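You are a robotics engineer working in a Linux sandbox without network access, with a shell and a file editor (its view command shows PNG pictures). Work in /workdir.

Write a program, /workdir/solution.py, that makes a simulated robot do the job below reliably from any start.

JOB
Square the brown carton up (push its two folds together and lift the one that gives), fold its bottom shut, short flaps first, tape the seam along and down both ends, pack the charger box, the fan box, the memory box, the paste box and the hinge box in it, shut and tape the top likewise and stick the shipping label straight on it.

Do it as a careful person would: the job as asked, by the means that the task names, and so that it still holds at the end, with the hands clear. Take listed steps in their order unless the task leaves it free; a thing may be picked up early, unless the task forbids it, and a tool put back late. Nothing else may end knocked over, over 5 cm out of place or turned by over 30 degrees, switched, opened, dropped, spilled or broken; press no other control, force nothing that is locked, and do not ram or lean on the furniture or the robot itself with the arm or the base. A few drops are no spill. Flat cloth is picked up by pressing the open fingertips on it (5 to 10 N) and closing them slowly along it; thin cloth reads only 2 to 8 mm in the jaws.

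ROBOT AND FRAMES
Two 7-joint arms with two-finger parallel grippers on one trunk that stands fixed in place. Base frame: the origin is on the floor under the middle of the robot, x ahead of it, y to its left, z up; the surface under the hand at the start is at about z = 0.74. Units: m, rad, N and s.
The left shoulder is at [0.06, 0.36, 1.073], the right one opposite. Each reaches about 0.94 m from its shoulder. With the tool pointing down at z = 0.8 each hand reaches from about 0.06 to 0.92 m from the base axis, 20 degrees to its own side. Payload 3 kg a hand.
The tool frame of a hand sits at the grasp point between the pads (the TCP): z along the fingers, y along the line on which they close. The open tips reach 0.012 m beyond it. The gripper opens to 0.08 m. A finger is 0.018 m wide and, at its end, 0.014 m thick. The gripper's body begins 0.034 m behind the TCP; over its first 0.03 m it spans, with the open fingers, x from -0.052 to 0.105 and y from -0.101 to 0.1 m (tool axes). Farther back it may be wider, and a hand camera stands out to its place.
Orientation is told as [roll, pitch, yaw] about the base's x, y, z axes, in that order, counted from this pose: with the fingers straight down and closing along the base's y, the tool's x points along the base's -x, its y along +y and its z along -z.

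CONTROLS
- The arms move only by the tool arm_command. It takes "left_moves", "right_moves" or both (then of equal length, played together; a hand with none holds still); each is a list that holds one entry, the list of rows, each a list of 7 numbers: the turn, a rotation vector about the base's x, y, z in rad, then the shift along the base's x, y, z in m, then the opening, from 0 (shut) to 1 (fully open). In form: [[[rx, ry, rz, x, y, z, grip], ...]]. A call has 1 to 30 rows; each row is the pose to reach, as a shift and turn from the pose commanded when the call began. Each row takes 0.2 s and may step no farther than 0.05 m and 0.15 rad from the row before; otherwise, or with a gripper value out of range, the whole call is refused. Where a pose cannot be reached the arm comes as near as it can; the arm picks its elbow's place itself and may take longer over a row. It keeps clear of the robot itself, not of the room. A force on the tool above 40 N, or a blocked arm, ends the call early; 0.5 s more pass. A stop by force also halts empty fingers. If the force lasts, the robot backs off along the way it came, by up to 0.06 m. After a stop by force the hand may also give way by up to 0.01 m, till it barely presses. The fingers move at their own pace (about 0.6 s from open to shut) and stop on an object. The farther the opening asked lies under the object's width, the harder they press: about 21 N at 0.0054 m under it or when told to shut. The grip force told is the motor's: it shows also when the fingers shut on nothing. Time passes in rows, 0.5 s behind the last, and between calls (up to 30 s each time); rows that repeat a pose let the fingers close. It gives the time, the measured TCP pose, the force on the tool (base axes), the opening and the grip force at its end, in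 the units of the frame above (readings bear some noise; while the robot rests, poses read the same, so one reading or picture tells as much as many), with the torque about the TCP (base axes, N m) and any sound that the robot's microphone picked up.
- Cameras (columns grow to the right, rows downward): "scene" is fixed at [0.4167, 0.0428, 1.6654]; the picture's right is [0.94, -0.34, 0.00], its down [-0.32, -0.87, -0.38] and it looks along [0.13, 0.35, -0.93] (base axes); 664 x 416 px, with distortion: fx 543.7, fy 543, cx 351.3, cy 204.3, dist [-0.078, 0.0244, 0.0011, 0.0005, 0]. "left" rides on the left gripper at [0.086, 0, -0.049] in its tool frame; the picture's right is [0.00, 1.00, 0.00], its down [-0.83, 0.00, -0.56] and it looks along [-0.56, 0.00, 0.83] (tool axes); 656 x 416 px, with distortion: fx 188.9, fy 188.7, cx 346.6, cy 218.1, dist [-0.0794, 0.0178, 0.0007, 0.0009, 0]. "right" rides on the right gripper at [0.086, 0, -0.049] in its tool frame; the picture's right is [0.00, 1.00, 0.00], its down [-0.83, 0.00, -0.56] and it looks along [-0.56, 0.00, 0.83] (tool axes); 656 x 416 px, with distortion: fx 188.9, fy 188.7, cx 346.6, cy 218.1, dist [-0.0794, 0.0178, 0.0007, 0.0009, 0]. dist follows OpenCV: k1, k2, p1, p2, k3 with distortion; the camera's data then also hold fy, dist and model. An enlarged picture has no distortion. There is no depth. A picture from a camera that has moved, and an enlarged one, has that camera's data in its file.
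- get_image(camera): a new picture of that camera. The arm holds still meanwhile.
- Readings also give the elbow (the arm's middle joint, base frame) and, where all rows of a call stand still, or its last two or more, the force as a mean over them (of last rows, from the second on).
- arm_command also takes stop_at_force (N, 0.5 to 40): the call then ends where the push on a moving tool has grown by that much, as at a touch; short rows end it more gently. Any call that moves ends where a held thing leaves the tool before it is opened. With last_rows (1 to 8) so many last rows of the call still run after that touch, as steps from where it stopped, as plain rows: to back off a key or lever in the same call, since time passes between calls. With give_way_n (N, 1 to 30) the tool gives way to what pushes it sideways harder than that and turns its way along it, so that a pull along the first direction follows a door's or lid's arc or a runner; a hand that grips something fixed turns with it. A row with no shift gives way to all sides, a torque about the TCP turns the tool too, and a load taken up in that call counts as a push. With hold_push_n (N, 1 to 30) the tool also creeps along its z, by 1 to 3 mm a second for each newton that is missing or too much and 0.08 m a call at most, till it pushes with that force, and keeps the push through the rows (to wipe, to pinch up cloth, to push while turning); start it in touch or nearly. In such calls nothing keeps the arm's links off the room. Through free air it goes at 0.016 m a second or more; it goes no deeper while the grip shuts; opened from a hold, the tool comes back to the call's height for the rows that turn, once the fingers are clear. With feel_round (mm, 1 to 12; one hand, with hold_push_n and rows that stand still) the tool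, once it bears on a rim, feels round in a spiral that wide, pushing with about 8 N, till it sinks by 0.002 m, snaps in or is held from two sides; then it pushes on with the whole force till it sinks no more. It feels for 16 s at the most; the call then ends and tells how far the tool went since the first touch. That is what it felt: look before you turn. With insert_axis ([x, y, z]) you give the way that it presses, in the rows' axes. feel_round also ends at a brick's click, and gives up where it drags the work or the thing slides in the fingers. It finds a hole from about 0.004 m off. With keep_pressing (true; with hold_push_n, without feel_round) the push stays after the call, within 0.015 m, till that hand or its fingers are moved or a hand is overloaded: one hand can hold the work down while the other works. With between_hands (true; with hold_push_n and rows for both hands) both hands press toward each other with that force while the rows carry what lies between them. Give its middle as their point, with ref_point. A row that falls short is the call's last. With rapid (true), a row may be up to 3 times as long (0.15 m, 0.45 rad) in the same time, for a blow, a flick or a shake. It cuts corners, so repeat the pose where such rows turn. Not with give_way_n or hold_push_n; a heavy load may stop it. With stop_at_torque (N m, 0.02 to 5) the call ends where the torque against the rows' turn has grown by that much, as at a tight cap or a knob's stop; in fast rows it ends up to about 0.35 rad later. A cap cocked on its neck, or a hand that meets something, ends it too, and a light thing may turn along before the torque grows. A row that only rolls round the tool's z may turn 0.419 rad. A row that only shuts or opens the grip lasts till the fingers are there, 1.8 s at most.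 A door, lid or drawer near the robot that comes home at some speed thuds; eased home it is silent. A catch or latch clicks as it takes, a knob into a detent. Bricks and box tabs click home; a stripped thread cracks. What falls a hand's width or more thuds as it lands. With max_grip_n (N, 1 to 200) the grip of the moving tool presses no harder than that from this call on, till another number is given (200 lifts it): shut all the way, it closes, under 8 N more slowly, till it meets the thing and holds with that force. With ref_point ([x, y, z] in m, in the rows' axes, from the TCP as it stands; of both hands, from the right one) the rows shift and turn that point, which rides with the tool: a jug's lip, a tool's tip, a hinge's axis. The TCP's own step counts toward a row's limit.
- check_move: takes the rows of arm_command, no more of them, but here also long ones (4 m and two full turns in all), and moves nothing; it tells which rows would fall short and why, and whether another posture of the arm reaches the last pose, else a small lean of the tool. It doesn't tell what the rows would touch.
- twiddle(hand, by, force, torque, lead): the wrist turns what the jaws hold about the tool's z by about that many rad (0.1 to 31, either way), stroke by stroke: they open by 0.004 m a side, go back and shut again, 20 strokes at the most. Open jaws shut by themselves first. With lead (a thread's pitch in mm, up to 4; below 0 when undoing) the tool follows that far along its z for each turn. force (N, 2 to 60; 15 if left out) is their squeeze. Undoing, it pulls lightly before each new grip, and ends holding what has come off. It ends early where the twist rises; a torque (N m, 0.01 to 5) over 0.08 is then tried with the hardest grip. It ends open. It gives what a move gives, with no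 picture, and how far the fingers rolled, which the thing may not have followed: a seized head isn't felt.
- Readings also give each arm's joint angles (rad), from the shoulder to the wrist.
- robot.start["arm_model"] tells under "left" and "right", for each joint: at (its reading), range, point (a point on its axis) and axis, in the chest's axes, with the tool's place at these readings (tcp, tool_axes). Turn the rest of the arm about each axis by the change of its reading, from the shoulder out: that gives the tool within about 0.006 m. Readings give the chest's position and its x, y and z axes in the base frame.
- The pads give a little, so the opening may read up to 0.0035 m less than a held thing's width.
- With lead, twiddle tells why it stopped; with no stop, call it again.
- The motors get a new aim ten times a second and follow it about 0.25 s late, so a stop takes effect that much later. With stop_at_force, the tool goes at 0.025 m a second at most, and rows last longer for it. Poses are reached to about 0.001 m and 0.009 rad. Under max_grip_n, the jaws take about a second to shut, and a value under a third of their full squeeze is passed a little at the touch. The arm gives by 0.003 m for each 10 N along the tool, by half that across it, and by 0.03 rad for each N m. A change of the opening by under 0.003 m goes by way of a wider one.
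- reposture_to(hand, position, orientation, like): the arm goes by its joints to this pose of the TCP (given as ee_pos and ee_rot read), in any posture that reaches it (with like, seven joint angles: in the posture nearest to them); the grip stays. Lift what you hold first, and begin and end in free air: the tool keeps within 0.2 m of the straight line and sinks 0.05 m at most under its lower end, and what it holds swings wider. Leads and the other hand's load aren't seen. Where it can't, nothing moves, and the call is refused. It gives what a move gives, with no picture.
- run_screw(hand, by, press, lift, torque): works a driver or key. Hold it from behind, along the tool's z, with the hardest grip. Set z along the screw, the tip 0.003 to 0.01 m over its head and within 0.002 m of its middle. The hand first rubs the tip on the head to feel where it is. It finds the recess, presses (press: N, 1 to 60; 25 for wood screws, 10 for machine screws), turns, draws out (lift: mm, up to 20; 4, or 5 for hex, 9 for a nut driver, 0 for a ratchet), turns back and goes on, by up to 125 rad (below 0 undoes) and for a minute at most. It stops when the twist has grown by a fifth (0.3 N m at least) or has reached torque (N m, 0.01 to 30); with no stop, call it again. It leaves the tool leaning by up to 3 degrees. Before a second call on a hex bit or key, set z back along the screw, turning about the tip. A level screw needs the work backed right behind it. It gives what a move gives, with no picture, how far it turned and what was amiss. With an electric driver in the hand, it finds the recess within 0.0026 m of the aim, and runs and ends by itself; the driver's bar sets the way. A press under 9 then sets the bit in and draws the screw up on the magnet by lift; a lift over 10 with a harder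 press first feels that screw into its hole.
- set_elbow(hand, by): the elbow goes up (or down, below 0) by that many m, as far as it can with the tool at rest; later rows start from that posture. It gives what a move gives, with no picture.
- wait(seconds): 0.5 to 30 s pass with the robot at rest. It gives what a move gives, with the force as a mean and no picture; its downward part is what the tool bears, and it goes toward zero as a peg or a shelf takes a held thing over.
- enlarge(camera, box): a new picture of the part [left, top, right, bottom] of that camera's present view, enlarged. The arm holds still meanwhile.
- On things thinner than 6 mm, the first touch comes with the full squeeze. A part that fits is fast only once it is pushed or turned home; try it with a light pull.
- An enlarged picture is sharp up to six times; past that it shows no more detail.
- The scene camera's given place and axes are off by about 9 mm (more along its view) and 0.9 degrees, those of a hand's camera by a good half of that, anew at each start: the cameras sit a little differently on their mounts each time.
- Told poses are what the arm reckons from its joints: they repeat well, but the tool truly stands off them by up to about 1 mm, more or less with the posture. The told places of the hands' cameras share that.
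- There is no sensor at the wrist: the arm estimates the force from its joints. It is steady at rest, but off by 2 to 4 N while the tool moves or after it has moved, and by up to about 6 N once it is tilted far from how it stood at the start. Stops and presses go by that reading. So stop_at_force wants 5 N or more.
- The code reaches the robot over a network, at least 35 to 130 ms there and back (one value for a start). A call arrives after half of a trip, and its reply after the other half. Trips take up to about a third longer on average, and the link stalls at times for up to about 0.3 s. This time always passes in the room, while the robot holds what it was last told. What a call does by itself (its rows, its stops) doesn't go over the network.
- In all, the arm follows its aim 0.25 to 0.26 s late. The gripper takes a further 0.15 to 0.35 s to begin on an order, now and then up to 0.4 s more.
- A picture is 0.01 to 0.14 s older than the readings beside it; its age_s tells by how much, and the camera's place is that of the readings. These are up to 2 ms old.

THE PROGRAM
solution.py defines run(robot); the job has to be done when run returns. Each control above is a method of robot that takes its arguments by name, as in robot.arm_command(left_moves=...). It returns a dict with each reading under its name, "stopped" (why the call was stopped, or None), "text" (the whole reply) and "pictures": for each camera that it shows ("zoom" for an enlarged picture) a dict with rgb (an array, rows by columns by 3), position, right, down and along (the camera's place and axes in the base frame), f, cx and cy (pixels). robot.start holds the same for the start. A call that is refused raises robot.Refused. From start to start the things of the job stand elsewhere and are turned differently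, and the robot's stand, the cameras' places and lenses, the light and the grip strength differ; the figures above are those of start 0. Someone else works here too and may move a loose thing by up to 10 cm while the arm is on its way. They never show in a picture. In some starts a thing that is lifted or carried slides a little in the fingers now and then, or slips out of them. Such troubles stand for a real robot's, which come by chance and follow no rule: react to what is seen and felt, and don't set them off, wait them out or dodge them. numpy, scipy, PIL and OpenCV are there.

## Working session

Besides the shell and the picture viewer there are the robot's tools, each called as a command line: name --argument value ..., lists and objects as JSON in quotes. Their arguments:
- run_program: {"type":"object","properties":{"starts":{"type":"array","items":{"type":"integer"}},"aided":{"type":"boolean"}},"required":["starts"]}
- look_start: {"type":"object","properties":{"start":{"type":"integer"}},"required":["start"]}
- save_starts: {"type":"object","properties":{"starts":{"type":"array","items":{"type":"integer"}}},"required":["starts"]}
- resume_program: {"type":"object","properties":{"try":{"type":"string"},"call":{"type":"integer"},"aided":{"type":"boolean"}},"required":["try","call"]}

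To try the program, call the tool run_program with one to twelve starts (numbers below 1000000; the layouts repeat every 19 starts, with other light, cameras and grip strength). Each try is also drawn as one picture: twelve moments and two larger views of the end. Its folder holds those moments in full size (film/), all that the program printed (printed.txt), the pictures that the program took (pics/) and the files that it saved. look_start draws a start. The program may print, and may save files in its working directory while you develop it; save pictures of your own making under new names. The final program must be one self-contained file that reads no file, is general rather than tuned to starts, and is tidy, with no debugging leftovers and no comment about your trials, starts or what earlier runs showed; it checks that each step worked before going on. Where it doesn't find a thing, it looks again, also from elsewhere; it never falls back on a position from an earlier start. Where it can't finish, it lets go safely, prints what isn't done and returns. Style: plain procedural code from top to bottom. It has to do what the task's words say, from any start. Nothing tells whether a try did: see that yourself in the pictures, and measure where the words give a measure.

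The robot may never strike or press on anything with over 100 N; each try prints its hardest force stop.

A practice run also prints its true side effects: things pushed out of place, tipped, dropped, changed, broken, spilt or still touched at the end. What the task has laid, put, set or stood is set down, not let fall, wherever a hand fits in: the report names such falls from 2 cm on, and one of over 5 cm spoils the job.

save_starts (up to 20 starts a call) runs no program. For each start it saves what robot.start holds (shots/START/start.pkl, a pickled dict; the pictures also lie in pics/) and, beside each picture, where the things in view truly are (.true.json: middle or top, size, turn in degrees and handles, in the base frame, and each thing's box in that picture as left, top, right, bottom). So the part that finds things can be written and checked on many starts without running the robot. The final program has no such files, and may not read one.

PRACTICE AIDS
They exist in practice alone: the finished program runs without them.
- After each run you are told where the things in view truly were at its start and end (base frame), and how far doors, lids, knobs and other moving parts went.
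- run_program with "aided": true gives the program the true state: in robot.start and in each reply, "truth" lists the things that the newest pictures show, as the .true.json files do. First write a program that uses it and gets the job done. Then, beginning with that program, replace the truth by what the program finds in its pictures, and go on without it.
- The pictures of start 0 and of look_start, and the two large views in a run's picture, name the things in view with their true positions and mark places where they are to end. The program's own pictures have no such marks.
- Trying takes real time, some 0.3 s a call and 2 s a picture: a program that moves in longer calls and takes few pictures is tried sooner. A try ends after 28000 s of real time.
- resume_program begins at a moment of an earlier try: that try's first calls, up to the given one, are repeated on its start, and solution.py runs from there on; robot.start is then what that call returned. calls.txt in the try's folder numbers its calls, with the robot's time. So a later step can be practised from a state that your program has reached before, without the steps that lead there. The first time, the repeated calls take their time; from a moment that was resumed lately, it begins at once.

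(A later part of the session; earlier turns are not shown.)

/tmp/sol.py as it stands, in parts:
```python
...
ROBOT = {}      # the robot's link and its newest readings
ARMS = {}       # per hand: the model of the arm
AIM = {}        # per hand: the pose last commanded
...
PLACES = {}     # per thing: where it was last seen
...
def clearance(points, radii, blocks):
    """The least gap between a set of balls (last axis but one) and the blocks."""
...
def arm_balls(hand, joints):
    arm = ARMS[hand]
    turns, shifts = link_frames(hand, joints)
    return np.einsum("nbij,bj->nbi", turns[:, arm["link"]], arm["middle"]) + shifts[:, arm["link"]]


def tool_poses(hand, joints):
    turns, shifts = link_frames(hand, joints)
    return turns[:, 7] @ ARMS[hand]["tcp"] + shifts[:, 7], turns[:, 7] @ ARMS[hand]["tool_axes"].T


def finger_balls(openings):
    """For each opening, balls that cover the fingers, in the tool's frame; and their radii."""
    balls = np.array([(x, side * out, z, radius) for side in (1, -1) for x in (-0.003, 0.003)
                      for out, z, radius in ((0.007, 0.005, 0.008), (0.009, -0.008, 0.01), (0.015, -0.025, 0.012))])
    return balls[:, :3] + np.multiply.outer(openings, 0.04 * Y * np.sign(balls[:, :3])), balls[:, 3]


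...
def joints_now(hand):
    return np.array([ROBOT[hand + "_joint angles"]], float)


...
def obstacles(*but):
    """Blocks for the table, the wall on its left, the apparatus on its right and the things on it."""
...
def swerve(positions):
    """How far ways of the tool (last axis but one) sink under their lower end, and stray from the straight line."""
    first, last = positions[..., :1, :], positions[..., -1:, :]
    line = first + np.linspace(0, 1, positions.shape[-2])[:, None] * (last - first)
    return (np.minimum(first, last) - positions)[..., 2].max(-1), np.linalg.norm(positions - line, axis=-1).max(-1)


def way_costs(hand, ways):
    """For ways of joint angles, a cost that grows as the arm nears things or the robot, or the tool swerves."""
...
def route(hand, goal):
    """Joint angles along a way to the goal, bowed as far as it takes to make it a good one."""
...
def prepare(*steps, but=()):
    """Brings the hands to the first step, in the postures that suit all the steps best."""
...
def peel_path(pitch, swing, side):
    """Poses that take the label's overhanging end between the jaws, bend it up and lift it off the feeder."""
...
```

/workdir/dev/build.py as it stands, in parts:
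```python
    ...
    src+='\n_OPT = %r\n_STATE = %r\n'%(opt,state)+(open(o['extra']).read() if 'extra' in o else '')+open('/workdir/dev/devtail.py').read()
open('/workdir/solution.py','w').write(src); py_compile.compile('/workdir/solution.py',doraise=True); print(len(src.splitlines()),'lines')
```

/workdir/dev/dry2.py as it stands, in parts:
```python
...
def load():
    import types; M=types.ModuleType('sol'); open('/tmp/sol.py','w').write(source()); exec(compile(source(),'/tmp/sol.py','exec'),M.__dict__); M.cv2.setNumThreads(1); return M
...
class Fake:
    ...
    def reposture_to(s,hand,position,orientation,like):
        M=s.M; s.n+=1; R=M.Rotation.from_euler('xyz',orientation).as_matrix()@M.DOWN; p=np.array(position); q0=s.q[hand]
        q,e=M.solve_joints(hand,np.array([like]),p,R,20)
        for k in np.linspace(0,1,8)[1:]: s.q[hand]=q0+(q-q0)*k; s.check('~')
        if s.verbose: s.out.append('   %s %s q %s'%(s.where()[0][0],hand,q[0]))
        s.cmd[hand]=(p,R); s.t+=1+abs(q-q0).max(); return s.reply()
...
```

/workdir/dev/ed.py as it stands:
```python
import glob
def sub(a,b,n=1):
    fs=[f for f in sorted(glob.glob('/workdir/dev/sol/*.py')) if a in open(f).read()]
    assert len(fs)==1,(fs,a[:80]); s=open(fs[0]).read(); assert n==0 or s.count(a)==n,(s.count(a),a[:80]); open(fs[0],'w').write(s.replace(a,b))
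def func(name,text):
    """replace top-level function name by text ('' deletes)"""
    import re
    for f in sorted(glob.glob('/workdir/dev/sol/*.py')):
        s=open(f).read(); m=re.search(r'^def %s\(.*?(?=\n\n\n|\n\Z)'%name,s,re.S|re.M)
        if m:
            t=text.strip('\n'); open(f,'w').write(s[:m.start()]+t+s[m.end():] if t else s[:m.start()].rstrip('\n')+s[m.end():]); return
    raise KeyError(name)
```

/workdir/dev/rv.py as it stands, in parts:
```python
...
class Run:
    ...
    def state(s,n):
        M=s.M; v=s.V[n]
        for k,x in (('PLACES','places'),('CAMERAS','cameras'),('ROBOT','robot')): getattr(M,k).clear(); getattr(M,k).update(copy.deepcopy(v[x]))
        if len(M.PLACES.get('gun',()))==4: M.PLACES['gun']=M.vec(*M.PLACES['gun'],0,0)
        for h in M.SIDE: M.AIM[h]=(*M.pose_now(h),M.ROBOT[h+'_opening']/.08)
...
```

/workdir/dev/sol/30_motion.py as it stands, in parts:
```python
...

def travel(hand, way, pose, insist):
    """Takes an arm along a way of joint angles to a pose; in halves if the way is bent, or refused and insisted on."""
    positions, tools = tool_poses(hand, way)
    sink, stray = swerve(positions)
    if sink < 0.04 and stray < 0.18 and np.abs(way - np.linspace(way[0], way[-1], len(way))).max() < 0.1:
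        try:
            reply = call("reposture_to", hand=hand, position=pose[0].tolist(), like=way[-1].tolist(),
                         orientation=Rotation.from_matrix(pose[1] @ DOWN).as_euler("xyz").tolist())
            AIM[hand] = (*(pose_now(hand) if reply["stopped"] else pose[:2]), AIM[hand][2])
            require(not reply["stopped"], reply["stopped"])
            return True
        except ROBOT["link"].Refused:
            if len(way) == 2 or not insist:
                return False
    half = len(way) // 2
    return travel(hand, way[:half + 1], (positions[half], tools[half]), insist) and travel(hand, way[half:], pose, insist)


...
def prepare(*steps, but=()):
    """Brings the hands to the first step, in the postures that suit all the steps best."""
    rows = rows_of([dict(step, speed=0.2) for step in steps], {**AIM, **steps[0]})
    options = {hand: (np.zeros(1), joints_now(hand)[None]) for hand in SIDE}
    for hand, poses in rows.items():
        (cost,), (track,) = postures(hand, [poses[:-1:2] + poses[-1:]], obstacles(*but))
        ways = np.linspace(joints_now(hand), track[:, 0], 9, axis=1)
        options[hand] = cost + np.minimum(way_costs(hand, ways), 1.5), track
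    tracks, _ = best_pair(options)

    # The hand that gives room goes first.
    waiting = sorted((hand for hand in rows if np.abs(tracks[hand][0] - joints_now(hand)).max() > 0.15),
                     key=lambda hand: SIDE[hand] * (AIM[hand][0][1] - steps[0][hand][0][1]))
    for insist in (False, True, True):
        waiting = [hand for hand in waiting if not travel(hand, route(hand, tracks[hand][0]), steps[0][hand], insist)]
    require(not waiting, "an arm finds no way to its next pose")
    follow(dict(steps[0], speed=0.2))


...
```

```bash
cd /workdir; cat dev/sol/45_find.py; cat dev/dry3.py; cat dev/dry2.py
```

```text
def shows(views, name, parts, behind=()):
    """The share of the parts' pixels that have the thing's colour, leaving out those that others cover."""
    votes = np.concatenate([likeness(view, name)[(paint(view, parts) > paint(view, behind)) & (view["free"] > 0)]
                            for view in views])
    return np.sum(votes > 0) / max(len(votes), 20)


# ---------------------------------------------------------------- finding

# Poses to look from: distance from the table's near edge, height, yaw and lean.
LOOKS = ((0.13, 0.4, 90, 0), (0.1, 0.37, 0, 15), (0.22, 0.33, 30, 30), (0.27, 0.38, 160, 0))
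SEEN = 0.38     # the least share of a thing's outline that has to show


def look(ahead, height, yaw, lean):
    """Views of both hands' cameras from above the table."""
    x, y, _ = spot(ahead, -0.04)
    prepare(both(lambda side: look_pose(side, min(x, 0.64), y + 0.2 * side, height, yaw, lean)))
    return [take_view(hand) for hand in SIDE]


def yaws_of(name, yaw):
    return np.arange(0, 180, 10) if name in BOXES else yaw + np.arange(-40, 41, 5)


def ways_to_lie(name):
    """A thing's last place on each side that it may have fallen on."""
    if name == "gun":
        rises = (0, 0.025, *(HINGE[end]["long"] for end in HINGE if end in PLACES))
        ways = [*itertools.product((0, 180), [0], rises), *GUN_ON_EDGE]
        return [vec(*spot(0.3, 0, yaw), *way) for yaw in range(0, 360, 90) for way in ways]
    return [vec(*PLACES[name][:3], *np.take(BOXES[name], order)) for order in ((0, 1, 2), (0, 2, 1), (1, 2, 0))]


def locate(name, views, reach=0.12):
    """Updates the place of a thing that is within reach of where it was, or fell; tells whether it was seen."""
    lasts, reach = (ways_to_lie(name), 0.45) if name in LIFTED else ([PLACES[name]], reach)
    guesses = [PLACES[name]] + [search(views, name, last, reach, yaws_of(name, last[2])) for last in lasts]
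    place, quality = max((fit(views, {name: guess})[name] for guess in guesses), key=lambda result: result[1])
    if quality >= SEEN:
        PLACES[name] = place
    return quality >= SEEN


def find(name):
    """Looks for a thing from one side after another; gives the views that show it."""
    views = []
    for pose in LOOKS:
        views += look(*pose)
        if locate(name, views, 0.12 if len(views) == 2 else 0.45):
            return views
    raise Trouble(f"the {name} is not to be seen")


def look_closely(name, hand):
    """The place of a thing as a hand near it sees it, provided that it still lies where it was."""
    place = PLACES[name]
    seen, quality = fit([take_view(hand)], {name: place})[name]
    require(quality >= SEEN and distance(place, seen) < 0.015 and abs(seen[2] - place[2]) < 10, f"the {name} has moved")
    return (place + seen) / 2 if distance(place, seen) < 0.007 else seen


def survey():
    """Finds the table and all things on it, and with them the errors of the cameras' mounts."""
    PLACES["table"] = vec(0.7, (AIM["left"][0][1] + AIM["right"][0][1]) / 2 - 0.05, 0)
    views = look(*LOOKS[1])
    grid = table_grid(PLACES["table"], 0.65, 0.005)
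    plan = sum(sample(likeness(view, "table"), project(view, grid)) for view in views) > 0.5
    rows, columns = np.flatnonzero(plan.sum(1) > 60), np.flatnonzero(plan.sum(0) > 30)
    require(len(rows) and len(columns), "the table is not to be seen")
    corner = grid[rows[0], columns[-1]]
    PLACES["table"] = vec(corner[0] + TABLE_SIZE[0] / 2, corner[1] - TABLE_SIZE[1] / 2, 0)

    for pose in (*LOOKS[2:], LOOKS[0]):
        views += look(*pose)
    PLACES["leaflet"] = search(views, "leaflet", spot(0.45, 0), 0.12, np.arange(-12, 13, 3))
    for name, sizes in {"gun": (0, 0, 0), "label": FEEDER[2:], "flat": (), **BOXES}.items():
        PLACES[name] = search(views[:4], name, vec(*spot(0.3, 0), *sizes), 0.4, yaws_of(name, 0))
    found = {}
    for names in [("label", *BOXES)] * 3 + [("gun",), ("flat",), ("leaflet",)]:
        found.update(fit(views, {name: PLACES[name] for name in names}, calibrate=len(names) > 1))
        PLACES.update({name: place for name, (place, _) in found.items()})
    for name, (_, quality) in found.items():
        if quality < SEEN and name != "leaflet":
            find(name)
    PLACES["feeder"] = PLACES["label"]
"""dry run of one job from a recorded state: dry3.py RUNGLOB JOB [v]"""
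import sys; sys.path.insert(0,'/workdir/dev')
from dry2 import *
import copy
def job(d):
    j=int(sys.argv[2]); D=pickle.load(open(d+'/dev.pkl','rb'))
    if j not in D['states']: return ''
    s=D['states'][j]; M=load(); R=Fake(M,int(d.split('start')[-1])%19,'v' in sys.argv[3:])
    for h in M.SIDE: M.model_arm(h,D['start'])
    for k in ('PLACES','CAMERAS','AIM','ROBOT','LIFTED','TAPED'): getattr(M,k).update(s.get(k,{}))
    M.ROBOT['link']=R; R.q={h:M.joints_now(h) for h in M.SIDE}; R.cmd={h:M.AIM[h][:2] for h in M.SIDE}; R.g={h:M.AIM[h][2] for h in M.SIDE}
    M.take_view=lambda *a,**k:None; M.locate=lambda *a,**k:True; M.shows=lambda *a,**k:0; M.print=lambda *a:R.out.append(str(a[0])[:150])
    exec(open('/workdir/dev/dry_stubs.py').read(),M.__dict__)
    jobs=[(M.survey,),(M.square_up,),(M.fold_shut,'bottom'),(M.tape_shut,'bottom'),(M.open_for_packing,),*[(M.pack,n) for n in M.PACKING],(M.fold_shut,'top'),(M.tape_shut,'top'),(M.stick_label,)]
    try: jobs[j][0](*jobs[j][1:])
    except SystemError: pass
    except Exception: R.out.append(traceback.format_exc()[-900:])
    o=['  %s: %s'%(k,' '.join('%s %.0f'%(n,v*1000) for n,v in W.items())) for k,W in R.W.items() if W and not any(x in k for x in os.environ.get('HIDE','@').split(','))]
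    return '\n'.join(['== %s: %d calls'%(os.path.basename(d),R.n)]+o+[x for x in R.out if x.strip()])
if __name__=='__main__':
    with Pool(2) as P: print('\n'.join(x for x in P.map(job,sorted(glob.glob('/workdir/runs/'+sys.argv[1])),1) if x))
"""dry run of dev/sol on layouts with stubbed perception: dry2.py 0,1,2 [v] [jobs substring]"""
import os; os.environ['OMP_NUM_THREADS']='1'; os.environ['OPENBLAS_NUM_THREADS']='1'
import sys,glob,pickle,time,inspect,traceback; sys.path.insert(0,'/workdir/dev')
import numpy as np, warnings; warnings.simplefilter('ignore')
from truth import TRUTH
from multiprocessing import Pool
np.set_printoptions(precision=2,suppress=True,linewidth=220)
SRC=''.join(open(f).read() for f in sorted(glob.glob('/workdir/dev/sol/*.py'))); STUBS=open('/workdir/dev/dry_stubs.py').read()
def source(): return SRC
def load():
    import types; M=types.ModuleType('sol'); open('/tmp/sol.py','w').write(source()); exec(compile(source(),'/tmp/sol.py','exec'),M.__dict__); M.cv2.setNumThreads(1); return M
LOW=('call','follow','prepare','travel','set_grip','<listcomp>','<lambda>','run')
class Fake:
    class Refused(Exception): pass
    def __init__(s,M,layout,verbose):
        s.M=M; s.start=pickle.load(open('/workdir/shots/%d/start.pkl'%(layout%19),'rb')); s.verbose=verbose; s.t=0; s.n=0; s.W={}; s.out=[]
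        s.q={h:np.array([s.start[h+'_joint angles']],float) for h in M.SIDE}; s.cmd={h:(np.array(s.start[h+'_ee_pos']),M.DOWN) for h in M.SIDE}; s.g={h:1. for h in M.SIDE}
    def where(s):
        f=sys._getframe(); st=[]
        while f:
            if f.f_code.co_filename=='/tmp/sol.py' and f.f_code.co_name not in LOW: st.append((f.f_code.co_name,f.f_locals,f.f_lineno))
            f=f.f_back
        return st
    def reply(s):
        M=s.M; r={'stopped':None,'time_s':s.t,'heard':'rip, snap' if not s.verbose else 'rip'}; st=s.where(); fn=st[0][0] if st else ''
        for h in s.q:
            p,R=s.cmd[h]; o=s.g[h]*.08
            if o==0: o={'move_carton':.003,**{k:.022 for k in ('take_gun','run_tape','stick_on_wall','lay_gun','tape_shut','pass_gun')}}.get(fn,M.PLACES[st[0][1]['name']][4] if fn in('pick','put_in') and st[0][1]['name'] in M.PLACES else 0)
            r.update({h+'_ee_pos':list(p),h+'_ee_rot':list(M.Rotation.from_matrix(R@M.DOWN).as_euler('xyz')),h+'_joint angles':list(s.q[h][0]),h+'_force':[0,8*M.SIDE[h],0],h+'_opening':o})
        return r
    def check(s,tag=''):
        M=s.M; st=s.where(); key=(st[0][0]+':'+str(st[0][1].get('end',st[0][1].get('name',st[0][1].get('kind',''))))[:3]) if st else '-'
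        if s.verbose: key+=':%d'%st[0][2]
        W=s.W.setdefault(key+tag,{})
        def put(k,v,lim):
            if v<lim and v<W.get(k,9): W[k]=v
        B={h:M.arm_balls(h,s.q[h])[0] for h in s.q}
        for h in B:
            a=M.ARMS[h]; m=np.minimum(s.q[h][0]-a['range'][:,0],a['range'][:,1]-s.q[h][0]); put(h[0]+'.q%d'%(m.argmin()+1),m.min(),.08)
            if 'table' not in M.PLACES: continue
            fixed=M.obstacles(*[n for n in M.PLACES if n!='table']); obs={'table':fixed[:1],'wall':fixed[1:2],'equip':fixed[2:]}
            for n in M.PLACES:
                if n not in('table','label','packing') and not (n=='gun' and (s.g['right']==0 or key.startswith(('take_gun','lay_gun'))) and h=='right' and any(x[0]=='tape_shut' for x in st)) and not(st and n==st[0][1].get('name')): obs[n]=M.obstacles(*[k for k in M.PLACES if k!=n])
            for n,b in obs.items():
                for part,sel in (('arm',(a['link']>0)&(a['link']<7)),('hand',a['link']==7)):
                    if part=='hand' and n in M.HINGE and not key.startswith(('pick','put_in','take_gun','look','park','lay_gun','take_label')) and not tag: continue
                    if n in('flat',*M.HINGE) and key.startswith(('stand_up','turn_over','move_c','draw_flat','push_f')) and not tag: continue
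                    put('%s.%s/%s'%(h[0],part,n),float(M.clearance(B[h][sel],a['radius'][sel],b)),.012 if part=='arm' else .006)
            far,near=a['link']>=5,a['link']==0; put(h[0]+'.self',M.ball_gap(B[h][far],a['radius'][far],B[h][near],a['radius'][near]),.03)
        put('arms',M.ball_gap(B['left'],M.ARMS['left']['radius'],B['right'],M.ARMS['right']['radius']),.03)
    def arm_command(s,left_moves=None,right_moves=None,**kw):
        M=s.M; Rot=M.Rotation; s.n+=1; mv={h:np.array(m[0]) for h,m in (('left',left_moves),('right',right_moves)) if m}; base=dict(s.cmd)
        for h,m in mv.items():
            d=np.diff(np.vstack([np.zeros(6),m[:,:6]]),axis=0); Rs=Rot.from_rotvec(np.vstack([np.zeros(3),m[:,:3]]))
            assert not(len(m)>30 or np.linalg.norm(d[:,3:],axis=1).max()>.05 or (Rs[1:]*Rs[:-1].inv()).magnitude().max()>.15 or m[:,6].min()<0 or m[:,6].max()>1),'rows'
        N=len(next(iter(mv.values())))
        for i in range(N):
            for h,m in mv.items():
                p=base[h][0]+m[i,3:6]; R=Rot.from_rotvec(m[i,:3]).as_matrix()@base[h][1]; s.g[h]=m[i,6]
                s.q[h],e=M.solve_joints(h,s.q[h],p,R,4); s.cmd[h]=(p,R)
                if e[0]>0.003: W=s.W.setdefault('<'.join(x[0] for x in s.where()[:2])+str(s.where()[0][1].get('end',''))+' SHORT',{}); W[h]=max(W.get(h,0),e[0])
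            if (N-1-i)%3==0: s.check()
            s.t+=.2
        s.t+=.7; return s.reply()
    def reposture_to(s,hand,position,orientation,like):
        M=s.M; s.n+=1; R=M.Rotation.from_euler('xyz',orientation).as_matrix()@M.DOWN; p=np.array(position); q0=s.q[hand]
        q,e=M.solve_joints(hand,np.array([like]),p,R,20)
        for k in np.linspace(0,1,8)[1:]: s.q[hand]=q0+(q-q0)*k; s.check('~')
        if s.verbose: s.out.append('   %s %s q %s'%(s.where()[0][0],hand,q[0]))
        s.cmd[hand]=(p,R); s.t+=1+abs(q-q0).max(); return s.reply()
    def wait(s,seconds): s.n+=1; s.t+=seconds; return s.reply()
def mixed(M,layout):
    rng=np.random.default_rng(layout); table=truth_places(M,layout%19)['table']; table[1]=rng.choice([.14,.14,.19,.19,.24]); g=np.linspace(-.5,.5,13)
    def rel(n): P=truth_places(M,int(rng.integers(19))); p=P[n].copy(); p[:2]+=table[:2]-P['table'][:2]; return p
    while True:
        M.PLACES.clear(); M.PLACES.update(table=table,leaflet=table+(.105,0,0),gun=rel('gun'))
        for n in ('feeder','flat',*M.BOXES):
            for _ in range(30):
                p=rel(n); p[:3]+=rng.normal(size=3)*(.006,.004,3); c=M.shape(n,p)[0]; e=c[[4,2]]-c[0]; pts=np.array([c.mean(0)+a*e[0]+b*e[1] for a in g for b in g]); pts[:,2]=.746
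                if M.clearance(pts,0,M.obstacles('table'))>.012 and pts[:,1].max()<table[1]+.39: M.PLACES[n]=p; break
            else: break
        else: return dict(M.PLACES,label=M.PLACES['feeder'])
def truth_places(M,layout):
    if layout>18: return mixed(M,layout)
    T=TRUTH[layout]; v=M.vec; P={'table':v(T['gun'][0]+.148,T['gun'][1]+.301,0)}
    P['leaflet']=M.moved(v(*T['leaflet']),(-.0965,0,0)) if 'leaflet' in T else P['table']+(.105,0,0)
    P.update(gun=v(*T['gun'],0,0,0),label=v(*T['label'],.075),feeder=v(*T['label'],.075),flat=v(*T['flat']))
    for n in M.BOXES: P[n]=v(*T[n],*M.BOXES[n])
    return P
def one(layout):
    M=load(); R=Fake(M,layout,'v' in sys.argv[2:]); t=time.time()
    def survey():
        M.PLACES.update(truth_places(M,layout))
        for pose in M.LOOKS[1:]+M.LOOKS[:1]: M.look(*pose)
    M.survey=survey; M.take_view=lambda *a,**k:None; M.locate=lambda *a,**k:True; M.shows=lambda *a,**k:0; M.print=lambda *a:R.out.append(str(a[0])[:150])
    exec(STUBS,M.__dict__)
    try: M.run(R)
    except SystemError: pass
    except Exception: R.out.append(traceback.format_exc()[-900:])
    o=['  %s: %s'%(k,' '.join('%s %.0f'%(n,v*1000) for n,v in W.items())) for k,W in R.W.items() if W and not any(x in k for x in os.environ.get('HIDE','@').split(','))]
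    return '\n'.join(['== %d: %d calls, %.0f s sim, cpu %.0f'%(layout,R.n,R.t,time.time()-t)]+o+[x for x in R.out if 'The carton is packed' not in x])
if __name__=='__main__':
    L=range(19) if sys.argv[1]=='all' else range(*map(int,sys.argv[1].split('-'))) if '-' in sys.argv[1] else [int(x) for x in sys.argv[1].split(',')]
    with Pool(2) as P: print('\n'.join(P.map(one,L,1)))
```

```bash
cd /workdir; grep -nE "^#36[0-9]" runs/062_start58/log.txt | cut -c1-200; cat > /tmp/w58.py <<'E'
import sys; sys.path.insert(0,'/workdir/dev')
from rv import *
R=Run('062_start58'); M=R.M
ns=[n for n in R.V if n<367]; print(ns[-3:], [n for n in R.V if 367<n<375])
R.state(ns[-1]); q0=M.joints_now('left').copy(); print('q0',q0, M.AIM['left'][0])
P=copy.deepcopy(R.V[368]['places']); M.PLACES.update(P)
M.ROBOT['right_joint angles']=R.V[368]['robot']['right_joint angles']
print('table',M.PLACES['table'],'wall y',M.PLACES['table'][1]+.395)
path=[{'left':p,'speed':.08} for p in M.peel_path(40,30,1)]
def travel(hand,way,pose,insist):
    a=M.ARMS[hand]; B=M.arm_balls(hand,way); pos,tools=M.tool_poses(hand,way); wall=M.obstacles()[1:2]
    fb,fr=M.finger_balls(np.ones(len(way))); F=pos[:,None]+fb@tools.transpose(0,2,1)
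    for i in range(len(way)): print(way[i],pos[i],'body %.0f fingers %.0f tcp %.0f'%(1000*M.clearance(B[i][a['link']>0],a['radius'][a['link']>0],wall),1000*M.clearance(F[i],fr,wall),1000*M.clearance(pos[i][None],.03,wall)))
    print(M.way_costs(hand,way[None])); raise SystemExit
M.travel=travel
qs=np.array([R.V[368]['robot']['left_joint angles']]); print('stopped at',qs,R.V[368]['robot']['left_ee_pos'])
a=M.ARMS['left']; B=M.arm_balls('left',qs)[0]; print('max y body',(B[:,1]+a['radius']).max(), a['link'][(B[:,1]+a['radius']).argmax()])
pos,tools=M.tool_poses('left',qs); fb,fr=M.finger_balls(np.ones(1)); F=pos[:,None]+fb@tools.transpose(0,2,1); print('max y fingers',(F[0,:,1]+fr).max())
M.prepare(*path,but=['label'])
E
python3 /tmp/w58.py
```

```text
447:#360 t818 rp prepare:14<look:3<stick_label:2 l q(0.1,-0.3,0.0,2.3,0.0,1.4,0.1) dq0.01
448:#361 t821 rp prepare:14<look:3<stick_label:2 r q(0.4,-0.1,0.1,2.1,0.2,1.4,0.5) dq0.12
449:#362 t822 mv prepare:16<look:3<stick_label:2 |l e(0,-0,-0) F(2,-2,0) o79.8 |r e(0,-0,-0) F(-0,-0,-1) o79.8
454:#365 t827 rp prepare:14<park:1<take_label:9 r q(0.1,-0.6,0.0,2.4,0.0,1.4,-1.5) dq0.01
455:#366 t828 mv prepare:16<park:1<take_label:9 |r e(0,-0,-0) F(-2,1,0) o79.8
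456:#367 t830 rp prepare:14<take_label:10<stick_label:4 l q(-0.1,-0.4,-0.0,2.7,-1.0,1.0,0.3) dq1.21 STOPPED stopped (left hand): the force on the tool passed its limit at 49 N (the readings are from a
[359, 363, 364] [368, 369, 370]
q0 [[ 0.105 -0.335  0.012  2.286  0.035  1.449  0.108]] [0.45  0.308 1.11 ]
table [0.7   0.148 0.   ] wall y 0.5429499999999999
stopped at [[-0.058 -0.435 -0.026  2.695 -0.991  1.047  0.3  ]] [0.4314, 0.5035, 1.0409]
max y body 0.538755594747822 7
max y fingers 0.5472384034206008
[ 0.105 -0.335  0.012  2.286  0.035  1.449  0.108] [0.45  0.307 1.11 ] body 69 fingers 169 tcp 206
[ 0.087 -0.336  0.013  2.323 -0.105  1.389  0.138] [0.456 0.34  1.098] body 69 fingers 139 tcp 173
[ 0.068 -0.336  0.015  2.36  -0.244  1.33   0.168] [0.462 0.37  1.089] body 70 fingers 114 tcp 143
[ 0.05  -0.337  0.016  2.397 -0.384  1.27   0.198] [0.468 0.398 1.083] body 69 fingers 91 tcp 115
[ 0.032 -0.338  0.017  2.434 -0.523  1.211  0.228] [0.474 0.421 1.078] body 56 fingers 70 tcp 91
[ 0.013 -0.339  0.018  2.471 -0.663  1.151  0.259] [0.479 0.441 1.075] body 46 fingers 52 tcp 72
[-0.005 -0.339  0.02   2.508 -0.802  1.091  0.289] [0.485 0.457 1.071] body 40 fingers 39 tcp 56
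[-0.023 -0.34   0.021  2.545 -0.942  1.032  0.319] [0.49  0.469 1.068] body 37 fingers 30 tcp 44
[-0.041 -0.341  0.022  2.582 -1.081  0.972  0.349] [0.495 0.476 1.063] body 37 fingers 25 tcp 37
[-0.06  -0.342  0.023  2.619 -1.221  0.913  0.379] [0.498 0.48  1.057] body 41 fingers 25 tcp 33
[-0.078 -0.342  0.025  2.656 -1.36   0.853  0.409] [0.499 0.48  1.048] body 40 fingers 28 tcp 33
[-0.096 -0.343  0.026  2.693 -1.5    0.794  0.439] [0.499 0.478 1.038] body 35 fingers 34 tcp 35
[-0.115 -0.344  0.027  2.73  -1.639  0.734  0.469] [0.495 0.473 1.025] body 32 fingers 42 tcp 40
[-0.133 -0.345  0.028  2.767 -1.779  0.674  0.499] [0.489 0.466 1.01 ] body 30 fingers 53 tcp 47
[-0.151 -0.345  0.03   2.804 -1.918  0.615  0.529] [0.479 0.458 0.993] body 30 fingers 65 tcp 55
[-0.17  -0.346  0.031  2.841 -2.058  0.555  0.56 ] [0.466 0.449 0.974] body 31 fingers 77 tcp 64
[-0.188 -0.347  0.032  2.878 -2.197  0.496  0.59 ] [0.448 0.44  0.955] body 33 fingers 90 tcp 73
[0.]
```

```bash
cd /workdir; cat >> /tmp/w58.py <<'E'
E
sed -i 's/print(M.way_costs(hand,way\[None\])); raise SystemExit/import json; json.dump([[way[i].tolist(),pos[i].tolist(),M.Rotation.from_matrix(tools[i]@M.DOWN).as_euler("xyz").tolist()] for i in range(len(way))],open("\/tmp\/way.json","w")); print(a["range"]); raise SystemExit/' /tmp/w58.py; python3 /tmp/w58.py | tail -8
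python3 - <<'E'
import json
W=json.load(open('/tmp/way.json'))
open('/workdir/solution.py','w').write('''import numpy as np
W=%r
def run(robot):
    t=robot.start['time_s']
    def go(i):
        nonlocal t
        try:
            r=robot.reposture_to(hand='left',position=W[i][1],orientation=W[i][2],like=W[i][0])
            print(i,'dt %%.1f'%%(r['time_s']-t),np.round(np.array(r['left_joint angles'])-W[i][0],2),r['stopped'], [ (k,r[k]) for k in r if not any(x in k for x in ('_ee_','_force','torque','opening','joint','elbow','chest','truth','pictures','text','time_s','stopped'))]); t=r['time_s']
            return r
        except robot.Refused as e: print(i,'refused',e)
    for i in (2,4,6,8,10,12,14,16,12,8,4,0,8,16,8,0,16): r=go(i)
    print(r['text'])
'''%W)
E
```

```text
[-0.188 -0.347  0.032  2.878 -2.197  0.496  0.59 ] [0.448 0.44  0.955] body 33 fingers 90 tcp 73
[[-2.862  2.862]
 [-1.728  1.728]
 [-2.862  2.862]
 [ 0.62   3.037]
 [-2.862  2.862]
 [-0.576  3.124]
 [-3.648  2.077]]
```

resume_program --try "062_start58" --call 366

```text
start 58: the program ran to its end; ended at 853 s after 17 calls; force stops 0; side effects: none; picture: runs/063_start58/film.png
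truly, at the start (base frame, m): brown carton middle [0.513, 0.215, 0.742], turned -90.0 degrees; charger box middle [0.722, 0.395, 0.755], turned 29.0 degrees; brown carton inside top [0.473, 0.215, 0.818], turned -90.0 degrees; fan box middle [0.698, 0.235, 0.751], turned -88.0 degrees; memory box middle [0.698, 0.135, 0.749], turned -89.0 degrees; paste box middle [0.659, 0.029, 0.752], turned -92.0 degrees; hinge box middle [0.731, -0.008, 0.752], turned -15.0 degrees; shipping label middle [0.523, 0.44, 0.815], turned -90.0 degrees; label feeder middle [0.549, 0.44, 0.777], turned -90.0 degrees; brown carton back wall middle [0.513, 0.065, 0.751], turned to 178.0 degrees (shut 90.0, open 0.0); brown carton right wall middle [0.513, 0.03, 0.744], turned to 2.0 degrees (shut 90.0, open 0.0); brown carton back top flap middle [0.597, 0.065, 0.751], turned to 0.0 degrees (shut 90.0, open 0.0); brown carton right top flap middle [0.593, 0.03, 0.744], turned to -0.0 degrees (shut 90.0, open 0.0); brown carton back bottom flap middle [0.429, 0.065, 0.751], turned to 0.0 degrees (shut 90.0, open 0.0); brown carton right bottom flap middle [0.433, 0.03, 0.744], turned to -0.0 degrees (shut 90.0, open 0.0); red tape gun middle [0.552, -0.161, 0.769], turned 10.0 degrees
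truly, at the end (base frame, m): brown carton middle [0.475, 0.196, 0.787], turned 11.0 degrees; charger box middle [0.499, 0.134, 0.76], turned 103.0 degrees; brown carton inside top [0.49, 0.121, 0.748], turned 11.0 degrees; fan box middle [0.495, 0.123, 0.786], turned -79.0 degrees; memory box middle [0.557, 0.146, 0.756], turned 109.0 degrees; paste box middle [0.441, 0.12, 0.759], turned -82.0 degrees; hinge box middle [0.495, 0.124, 0.809], turned -79.0 degrees; shipping label middle [0.523, 0.44, 0.815], turned -90.0 degrees; label feeder middle [0.549, 0.44, 0.777], turned -90.0 degrees; brown carton front top flap middle [0.482, 0.159, 0.833], turned to 90.3 degrees (shut 90.0, open 0.0); brown carton front bottom flap middle [0.482, 0.159, 0.742], turned to 90.0 degrees (shut 90.0, open 0.0); brown carton left top flap middle [0.418, 0.107, 0.829], turned to 90.0 degrees (shut 90.0, open 0.0); brown carton back top flap middle [0.499, 0.083, 0.833], turned to 90.3 degrees (shut 90.0, open 0.0); brown carton left wall middle [0.381, 0.099, 0.787], turned to 89.5 degrees (shut 90.0, open 0.0); brown carton left bottom flap middle [0.418, 0.107, 0.745], turned to 89.7 degrees (shut 90.0, open 0.0); brown carton back bottom flap middle [0.499, 0.083, 0.742], turned to 90.0 degrees (shut 90.0, open 0.0)
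truly, parts that move: brown carton back wall turns from 90 (shut) to 0 (open) degrees: 178 at the start, 45 to 178 on the way, 90.5 at the end; brown carton right wall turns from 90 (shut) to 0 (open) degrees: 2 at the start, 2 to 135 on the way, 89.5 at the end; brown carton back top flap turns from 90 (shut) to 0 (open) degrees: 0 at the start, -80.6 to 90.3 on the way, 90.3 at the end; brown carton right top flap turns from 90 (shut) to 0 (open) degrees: -0 at the start, -90.2 to 146.4 on the way, 90 at the end; brown carton back bottom flap turns from 90 (shut) to 0 (open) degrees: 0 at the start, 0 to 90.3 on the way, 90 at the end; brown carton right bottom flap turns from 90 (shut) to 0 (open) degrees: -0 at the start, -0 to 144.9 on the way, 89.7 at the end; brown carton left wall turns from 90 (shut) to 0 (open) degrees: 2 at the start, 2 to 135 on the way, 89.5 at the end; brown carton left bottom flap turns from 90 (shut) to 0 (open) degrees: 0 at the start, 0 to 148.9 on the way, 89.7 at the end
2 dt 1.2 [-0.02 -0.    0.02  0.    0.01  0.   -0.  ] None []
4 dt 1.1 [-0.04  0.    0.04 -0.    0.01 -0.   -0.01] None []
6 dt 1.2 [-0.01  0.    0.01 -0.    0.01  0.   -0.  ] None []
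8 dt 1.1 [-0.01 -0.    0.01  0.   -0.   -0.    0.  ] None []
10 dt 1.2 [-0.01  0.    0.01 -0.    0.01 -0.   -0.01] None []
12 dt 1.4 [ 0. -0.  0.  0. -0.  0.  0.] None []
14 dt 1.1 [ 0.03 -0.   -0.03  0.   -0.    0.01 -0.01] None []
16 dt 1.2 [ 0.02 -0.   -0.02  0.    0.    0.01 -0.  ] None []
12 dt 1.5 [-0.01 -0.    0.01  0.   -0.   -0.01 -0.  ] None []
8 dt 1.5 [-0.03  0.    0.03 -0.    0.01 -0.   -0.  ] None []
4 dt 1.5 [-0.02 -0.    0.01  0.    0.01 -0.01 -0.01] None []
0 dt 1.6 [ 0.02 -0.   -0.02  0.   -0.01 -0.    0.01] None []
8 dt 2.3 [-0.01  0.    0.01 -0.    0.   -0.   -0.  ] None []
16 dt 2.3 [ 0.02 -0.   -0.02  0.   -0.01  0.01  0.  ] None []
8 dt 2.2 [-0.02  0.    0.02 -0.    0.01 -0.   -0.  ] None []
0 dt 2.3 [ 0.04  0.   -0.03 -0.   -0.01  0.    0.01] None []
16 dt 3.8 [ 0.03 -0.   -0.02  0.    0.01  0.01 -0.01] None []
time_s: 853.1
left_ee_pos: [0.4482, 0.4403, 0.9543]
left_ee_rot: [0.944, 0.328, -1.148]
left_force: [2.0, -1.4, 1.0]
left_ft_torque: [0.09, -0.04, 0.64]
left_opening: 0.08
left_grasp_force: 0.0
left_joint angles: [-0.161, -0.347, 0.009, 2.882, -2.19, 0.508, 0.583]
left_elbow: [0.0309, 0.3548, 1.398]
right_ee_pos: [0.4199, -0.3199, 1.1904]
right_ee_rot: [0.0, 0.003, 1.571]
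right_force: [-1.0, 0.6, 0.3]
right_ft_torque: [-0.14, -0.09, 0.1]
right_opening: 0.0798
right_grasp_force: 0.0
right_joint angles: [0.103, -0.625, 0.007, 2.358, 0.002, 1.408, -1.463]
right_elbow: [-0.0579, -0.3707, 1.3769]
chest position: [-0.0003, 0.0, 1.0731]
chest axes: [[1.0, 0.0, 0.0001], [0.0, 1.0, 0.0], [-0.0001, 0.0, 1.0]]
```

```bash
cd /workdir; ls runs/062_start58 | head; sed -n 360,392p runs/062_start58/calls.txt | cut -c1-330
```

```text
calls.txt
dev.pkl
film
film.png
log.txt
pics
printed.txt
solution.py
360 818.1 s reposture_to
361 821.0 s reposture_to
362 821.8 s arm_command
363 821.8 s get_image
364 821.9 s get_image
365 827.3 s reposture_to
366 828.1 s arm_command
367 830.5 s reposture_to
368 830.7 s get_image
369 830.8 s get_image
370 830.9 s get_image
371 832.5 s wait
372 834.4 s arm_command
373 835.5 s arm_command
374 836.5 s arm_command
375 837.3 s arm_command
376 839.7 s reposture_to
377 841.8 s reposture_to
378 844.0 s reposture_to
379 845.6 s arm_command
380 845.6 s get_image
381 845.8 s get_image
382 849.3 s reposture_to
383 852.1 s reposture_to
384 852.9 s arm_command
385 853.0 s get_image
386 853.1 s get_image
387 858.9 s reposture_to
388 859.6 s arm_command
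389 863.5 s reposture_to
390 864.9 s arm_command
391 864.9 s get_image
392 868.2 s arm_command
```

```bash
cd /workdir; ls runs/063_start58/film; python3 - <<'E'
import json
W=json.load(open('/tmp/way.json'))
open('/workdir/solution.py','w').write('''import numpy as np
W=%r
def run(robot):
    r=robot.reposture_to(hand='left',position=W[16][1],orientation=W[16][2],like=W[16][0]); print(r['time_s']-robot.start['time_s'],r['stopped'],r['left_joint angles'])
'''%W)
E
```

```text
00_0s.png
01_40s.png
02_73s.png
03_109s.png
04_158s.png
05_219s.png
06_296s.png
07_368s.png
08_462s.png
09_571s.png
10_729s.png
11_853s.png
```

resume_program --try "062_start58" --call 366

```text
start 58: the program crashed; ended at 825 s after 1 calls; force stops 0; side effects: none; picture: runs/064_start58/film.png
truly, at the start (base frame, m): brown carton middle [0.513, 0.215, 0.742], turned -90.0 degrees; charger box middle [0.722, 0.395, 0.755], turned 29.0 degrees; brown carton inside top [0.473, 0.215, 0.818], turned -90.0 degrees; fan box middle [0.698, 0.235, 0.751], turned -88.0 degrees; memory box middle [0.698, 0.135, 0.749], turned -89.0 degrees; paste box middle [0.659, 0.029, 0.752], turned -92.0 degrees; hinge box middle [0.731, -0.008, 0.752], turned -15.0 degrees; shipping label middle [0.523, 0.44, 0.815], turned -90.0 degrees; label feeder middle [0.549, 0.44, 0.777], turned -90.0 degrees; brown carton back wall middle [0.513, 0.065, 0.751], turned to 178.0 degrees (shut 90.0, open 0.0); brown carton right wall middle [0.513, 0.03, 0.744], turned to 2.0 degrees (shut 90.0, open 0.0); brown carton back top flap middle [0.597, 0.065, 0.751], turned to 0.0 degrees (shut 90.0, open 0.0); brown carton right top flap middle [0.593, 0.03, 0.744], turned to -0.0 degrees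 (shut 90.0, open 0.0); brown carton back bottom flap middle [0.429, 0.065, 0.751], turned to 0.0 degrees (shut 90.0, open 0.0); brown carton right bottom flap middle [0.433, 0.03, 0.744], turned to -0.0 degrees (shut 90.0, open 0.0); red tape gun middle [0.552, -0.161, 0.769], turned 10.0 degrees
truly, at the end (base frame, m): brown carton middle [0.475, 0.196, 0.787], turned 11.0 degrees; shipping label middle [0.523, 0.44, 0.815], turned -90.0 degrees; brown carton front top flap middle [0.482, 0.159, 0.833], turned to 90.3 degrees (shut 90.0, open 0.0); brown carton left top flap middle [0.418, 0.107, 0.829], turned to 90.0 degrees (shut 90.0, open 0.0); brown carton right top flap middle [0.563, 0.135, 0.829], turned to 90.0 degrees (shut 90.0, open 0.0); brown carton back top flap middle [0.499, 0.083, 0.833], turned to 90.3 degrees (shut 90.0, open 0.0); label feeder middle [0.549, 0.44, 0.777], turned -90.0 degrees; brown carton left wall middle [0.381, 0.099, 0.787], turned to 89.5 degrees (shut 90.0, open 0.0); brown carton back wall middle [0.506, 0.046, 0.787], turned to 90.5 degrees (shut 90.0, open 0.0)
truly, parts that move: brown carton back wall turns from 90 (shut) to 0 (open) degrees: 178 at the start, 90.5 to 178 on the way, 90.5 at the end; brown carton right wall turns from 90 (shut) to 0 (open) degrees: 2 at the start, 2 to 2 on the way, 2 at the end; brown carton back top flap turns from 90 (shut) to 0 (open) degrees: 0 at the start, 0 to 90.3 on the way, 90.3 at the end; brown carton right top flap turns from 90 (shut) to 0 (open) degrees: -0 at the start, -0 to 90 on the way, 90 at the end; brown carton back bottom flap turns from 90 (shut) to 0 (open) degrees: 0 at the start, 0 to 0 on the way, 0 at the end; brown carton right bottom flap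 turns from 90 (shut) to 0 (open) degrees: -0 at the start, -0 to -0 on the way, -0 at the end; brown carton front top flap turns from 90 (shut) to 0 (open) degrees: 90.3 at the start, 90.3 to 90.3 on the way, 90.3 at the end; brown carton left top flap turns from 90 (shut) to 0 (open) degrees: 90 at the start, 90 to 90 on the way, 90 at the end
Traceback (most recent call last):
  File "solution.py", line 4, in run
    r=robot.reposture_to(hand='left',position=W[16][1],orientation=W[16][2],like=W[16][0]); print(r['time_s']-robot.start['time_s'],r['stopped'],r['left_joint angles'])
Refused: it found no way there; nothing moved
```

```bash
cd /workdir; grep -H REFUSED runs/05[5-9]_*/log.txt runs/06[0-2]_*/log.txt | sed -e 's/runs\///' -e 's/\/log.txt//' | cut -c1-170; cat runs/05[5-9]_*/log.txt runs/06[0-2]_*/log.txt | grep -c " rp "
```

```text
055_start22:  REFUSED reposture_to right prepare:14<put_in:6<pack:16 it found no way there; nothing moved
055_start22:  REFUSED reposture_to right prepare:14<put_in:6<pack:16 it found no way there; nothing moved
055_start35:  REFUSED reposture_to left prepare:14<take_label:10<stick_label:4 it found no way there; nothing moved
056_start38:  REFUSED reposture_to left prepare:14<stick_label:6 it found no way there; nothing moved
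056_start38:  REFUSED reposture_to left prepare:14<stick_label:6 it found no way there; nothing moved
056_start38:  REFUSED reposture_to left prepare:14<stick_label:6 it found no way there; nothing moved
056_start38:  REFUSED reposture_to left prepare:14<stick_label:6 it found no way there; nothing moved
056_start42:  REFUSED reposture_to left prepare:14<stick_label:6 it found no way there; nothing moved
056_start42:  REFUSED reposture_to left prepare:14<stick_label:6 it found no way there; nothing moved
056_start44:  REFUSED reposture_to right prepare:14<take_gun:2<tape_shut:9 it found no way there; nothing moved
056_start44:  REFUSED reposture_to right prepare:14<take_gun:2<tape_shut:9 it found no way there; nothing moved
056_start44:  REFUSED reposture_to right prepare:14<take_gun:2<tape_shut:9 it found no way there; nothing moved
056_start44:  REFUSED reposture_to right prepare:14<take_gun:2<tape_shut:9 it found no way there; nothing moved
056_start44:  REFUSED reposture_to right prepare:14<take_gun:2<tape_shut:9 it found no way there; nothing moved
056_start44:  REFUSED reposture_to right prepare:14<take_gun:2<tape_shut:9 it found no way there; nothing moved
056_start44:  REFUSED reposture_to right prepare:14<take_gun:2<tape_shut:9 it found no way there; nothing moved
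056_start44:  REFUSED reposture_to right prepare:14<take_gun:2<tape_shut:9 it found no way there; nothing moved
056_start44:  REFUSED reposture_to right prepare:14<take_gun:2<tape_shut:9 it found no way there; nothing moved
056_start44:  REFUSED reposture_to right prepare:14<take_gun:2<tape_shut:9 it found no way there; nothing moved
056_start44:  REFUSED reposture_to right prepare:14<take_gun:2<tape_shut:9 it found no way there; nothing moved
056_start44:  REFUSED reposture_to right prepare:14<take_gun:2<tape_shut:9 it found no way there; nothing moved
056_start44:  REFUSED reposture_to right prepare:14<take_gun:2<tape_shut:9 it found no way there; nothing moved
056_start44:  REFUSED reposture_to right prepare:14<take_gun:2<tape_shut:9 it found no way there; nothing moved
056_start44:  REFUSED reposture_to right prepare:14<take_gun:2<tape_shut:9 it found no way there; nothing moved
056_start44:  REFUSED reposture_to right prepare:14<take_gun:2<tape_shut:9 it found no way there; nothing moved
056_start44:  REFUSED reposture_to right prepare:14<take_gun:2<tape_shut:9 it found no way there; nothing moved
056_start44:  REFUSED reposture_to right prepare:14<take_gun:2<tape_shut:9 it found no way there; nothing moved
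056_start44:  REFUSED reposture_to right prepare:14<take_gun:2<tape_shut:9 it found no way there; nothing moved
056_start44:  REFUSED reposture_to right prepare:14<take_gun:2<tape_shut:9 it found no way there; nothing moved
056_start44:  REFUSED reposture_to right prepare:14<take_gun:2<tape_shut:9 it found no way there; nothing moved
056_start44:  REFUSED reposture_to right prepare:14<take_gun:2<tape_shut:9 it found no way there; nothing moved
056_start44:  REFUSED reposture_to right prepare:14<take_gun:2<tape_shut:9 it found no way there; nothing moved
056_start44:  REFUSED reposture_to right prepare:14<take_gun:2<tape_shut:9 it found no way there; nothing moved
056_start44:  REFUSED reposture_to right prepare:14<take_gun:2<tape_shut:9 it found no way there; nothing moved
056_start44:  REFUSED reposture_to right prepare:14<take_gun:2<tape_shut:9 it found no way there; nothing moved
056_start44:  REFUSED reposture_to right prepare:14<take_gun:2<tape_shut:9 it found no way there; nothing moved
056_start44:  REFUSED reposture_to right prepare:14<take_gun:2<tape_shut:9 it found no way there; nothing moved
056_start44:  REFUSED reposture_to right prepare:14<take_gun:2<tape_shut:9 it found no way there; nothing moved
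056_start44:  REFUSED reposture_to right prepare:14<take_gun:2<tape_shut:9 it found no way there; nothing moved
056_start44:  REFUSED reposture_to right prepare:14<take_gun:2<tape_shut:9 it found no way there; nothing moved
056_start44:  REFUSED reposture_to right prepare:14<take_gun:2<tape_shut:9 it found no way there; nothing moved
056_start44:  REFUSED reposture_to right prepare:14<take_gun:2<tape_shut:9 it found no way there; nothing moved
059_start46:  REFUSED reposture_to left prepare:14<stick_label:6 it found no way there; nothing moved
059_start46:  REFUSED reposture_to left prepare:14<stick_label:6 it found no way there; nothing moved
059_start57:  REFUSED reposture_to left prepare:14<stick_label:6 it found no way there; nothing moved
059_start57:  REFUSED reposture_to left prepare:14<stick_label:6 it found no way there; nothing moved
059_start57:  REFUSED reposture_to left prepare:14<stick_label:6 it found no way there; nothing moved
059_start57:  REFUSED reposture_to left prepare:14<stick_label:6 it found no way there; nothing moved
059_start57:  REFUSED reposture_to left prepare:14<stick_label:6 it found no way there; nothing moved
062_start81:  REFUSED reposture_to right prepare:14<stick_label:6 it found no way there; nothing moved
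062_start81:  REFUSED reposture_to right prepare:14<stick_label:6 it found no way there; nothing moved
062_start81:  REFUSED reposture_to right prepare:14<stick_label:6 it found no way there; nothing moved
4184
```

```bash
cd /workdir/dev; python3 - <<'E'
from ed import *
sub('''def travel(hand, way, pose, insist):
    """Takes an arm along a way of joint angles to a pose; in halves if the way is bent, or refused and insisted on."""
    positions, tools = tool_poses(hand, way)
    sink, stray = swerve(positions)
    if sink < 0.04 and stray < 0.18 and np.abs''','''def travel(hand, way, pose, insist, leeway):
    """Takes an arm along a way of joint angles to a pose; in halves if the way is bent, or refused and insisted on."""
    positions, tools = tool_poses(hand, way)
    sink, stray = swerve(positions)
    if sink < 0.04 and stray < leeway and np.abs''')
sub('''    return travel(hand, way[:half + 1], (positions[half], tools[half]), insist) and travel(hand, way[half:], pose, insist)''',
'''    return (travel(hand, way[:half + 1], (positions[half], tools[half]), insist, leeway)
            and travel(hand, way[half:], pose, insist, leeway))''')
sub('''    for insist in (False, True, True):
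        waiting = [hand for hand in waiting if not travel(hand, route(hand, tracks[hand][0]), steps[0][hand], insist)]''',
'''    for terms in ((False, 0.06), (True, 0.06), (True, 0.18), (True, 0.18)):
        waiting = [hand for hand in waiting if not travel(hand, route(hand, tracks[hand][0]), steps[0][hand], *terms)]''')
E
cd ..; python3 dev/build.py resume=062_start81:5 last=5 peek=drag_free rows=1 size=.5
```

```text
resume /workdir/runs/062_start81 call 229 t 569.0 ['228 569.0 s arm_command', '229 569.2 s get_image', '230 572.6 s reposture_to']
1853 lines
```

resume_program --try "062_start81" --call 229 --aided true

```text
start 81: the program ran to its end; ended at 764 s after 206 calls; force stops 0; side effects: none; picture: runs/065_start81/film.png
truly, at the start (base frame, m): brown carton middle [0.365, 0.233, 0.742], turned -77.0 degrees; charger box middle [0.582, 0.419, 0.755], turned 109.0 degrees; brown carton inside top [0.326, 0.224, 0.818], turned -77.0 degrees; fan box middle [0.623, 0.301, 0.751], turned 170.0 degrees; memory box middle [0.551, 0.234, 0.749], turned -85.0 degrees; paste box middle [0.651, 0.159, 0.752], turned 90.0 degrees; hinge box middle [0.64, 0.059, 0.752], turned 50.0 degrees; shipping label middle [0.411, 0.455, 0.815], turned -92.0 degrees; label feeder middle [0.437, 0.454, 0.777], turned -92.0 degrees; brown carton back top flap middle [0.479, 0.105, 0.751], turned to 0.0 degrees (shut 90.0, open 0.0); brown carton right top flap middle [0.483, 0.07, 0.744], turned to -0.0 degrees (shut 90.0, open 0.0); brown carton back wall middle [0.398, 0.086, 0.751], turned to 178.0 degrees (shut 90.0, open 0.0); brown carton right wall middle [0.405, 0.052, 0.744], turned to 2.0 degrees (shut 90.0, open 0.0); brown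 carton left top flap middle [0.435, 0.284, 0.748], turned to 0.0 degrees (shut 90.0, open 0.0); red tape gun middle [0.452, -0.111, 0.769], turned 10.0 degrees; brown carton left wall middle [0.357, 0.267, 0.748], turned to 2.0 degrees (shut 90.0, open 0.0)
truly, at the end (base frame, m): brown carton middle [0.288, 0.169, 0.787], turned 89.0 degrees; charger box middle [0.582, 0.419, 0.755], turned 109.0 degrees; brown carton inside top [0.365, 0.168, 0.748], turned 89.0 degrees; fan box middle [0.623, 0.301, 0.751], turned 170.0 degrees; memory box middle [0.349, 0.236, 0.756], turned -172.0 degrees; paste box middle [0.651, 0.159, 0.752], turned 90.0 degrees; hinge box middle [0.64, 0.059, 0.752], turned 50.0 degrees; shipping label middle [0.411, 0.455, 0.815], turned -92.0 degrees; brown carton front top flap middle [0.262, 0.17, 0.861], turned to -42.5 degrees (shut 90.0, open 0.0); brown carton back top flap middle [0.467, 0.169, 0.861], turned to -42.5 degrees (shut 90.0, open 0.0); brown carton right top flap middle [0.366, 0.309, 0.855], turned to -48.0 degrees (shut 90.0, open 0.0); brown carton left top flap middle [0.363, 0.029, 0.855], turned to -47.7 degrees (shut 90.0, open 0.0); brown carton right wall middle [0.366, 0.281, 0.787], turned to 89.1 degrees (shut 90.0, open 0.0); brown carton back wall middle [0.442, 0.169, 0.787], turned to 90.9 degrees (shut 90.0, open 0.0); brown carton left wall middle [0.363, 0.057, 0.787], turned to 89.1 degrees (shut 90.0, open 0.0); brown carton right bottom flap middle [0.366, 0.243, 0.746], turned to 89.9 degrees (shut 90.0, open 0.0)
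truly, parts that move: brown carton back top flap turns from 90 (shut) to 0 (open) degrees: 0 at the start, -80.8 to 1 on the way, -42.5 at the end; brown carton right top flap turns from 90 (shut) to 0 (open) degrees: -0 at the start, -90.5 to -0 on the way, -48 at the end; brown carton back wall turns from 90 (shut) to 0 (open) degrees: 178 at the start, 45 to 178 on the way, 90.9 at the end; brown carton right wall turns from 90 (shut) to 0 (open) degrees: 2 at the start, 2 to 135 on the way, 89.1 at the end; brown carton left top flap turns from 90 (shut) to 0 (open) degrees: 0 at the start, -89.8 to 0.3 on the way, -47.7 at the end; brown carton left wall turns from 90 (shut) to 0 (open) degrees: 2 at the start, 2 to 135 on the way, 89.1 at the end; brown carton front top flap turns from 90 (shut) to 0 (open) degrees: 0 at the start, -80.8 to 1.3 on the way, -42.5 at the end; brown carton left bottom flap turns from 90 (shut) to 0 (open) degrees: 0 at the start, 0 to 148.3 on the way, 89.9 at the end
Trouble in packing the memory box: stopped (left hand): the held thing left the tool; the commanded pose is now the measured one.
```

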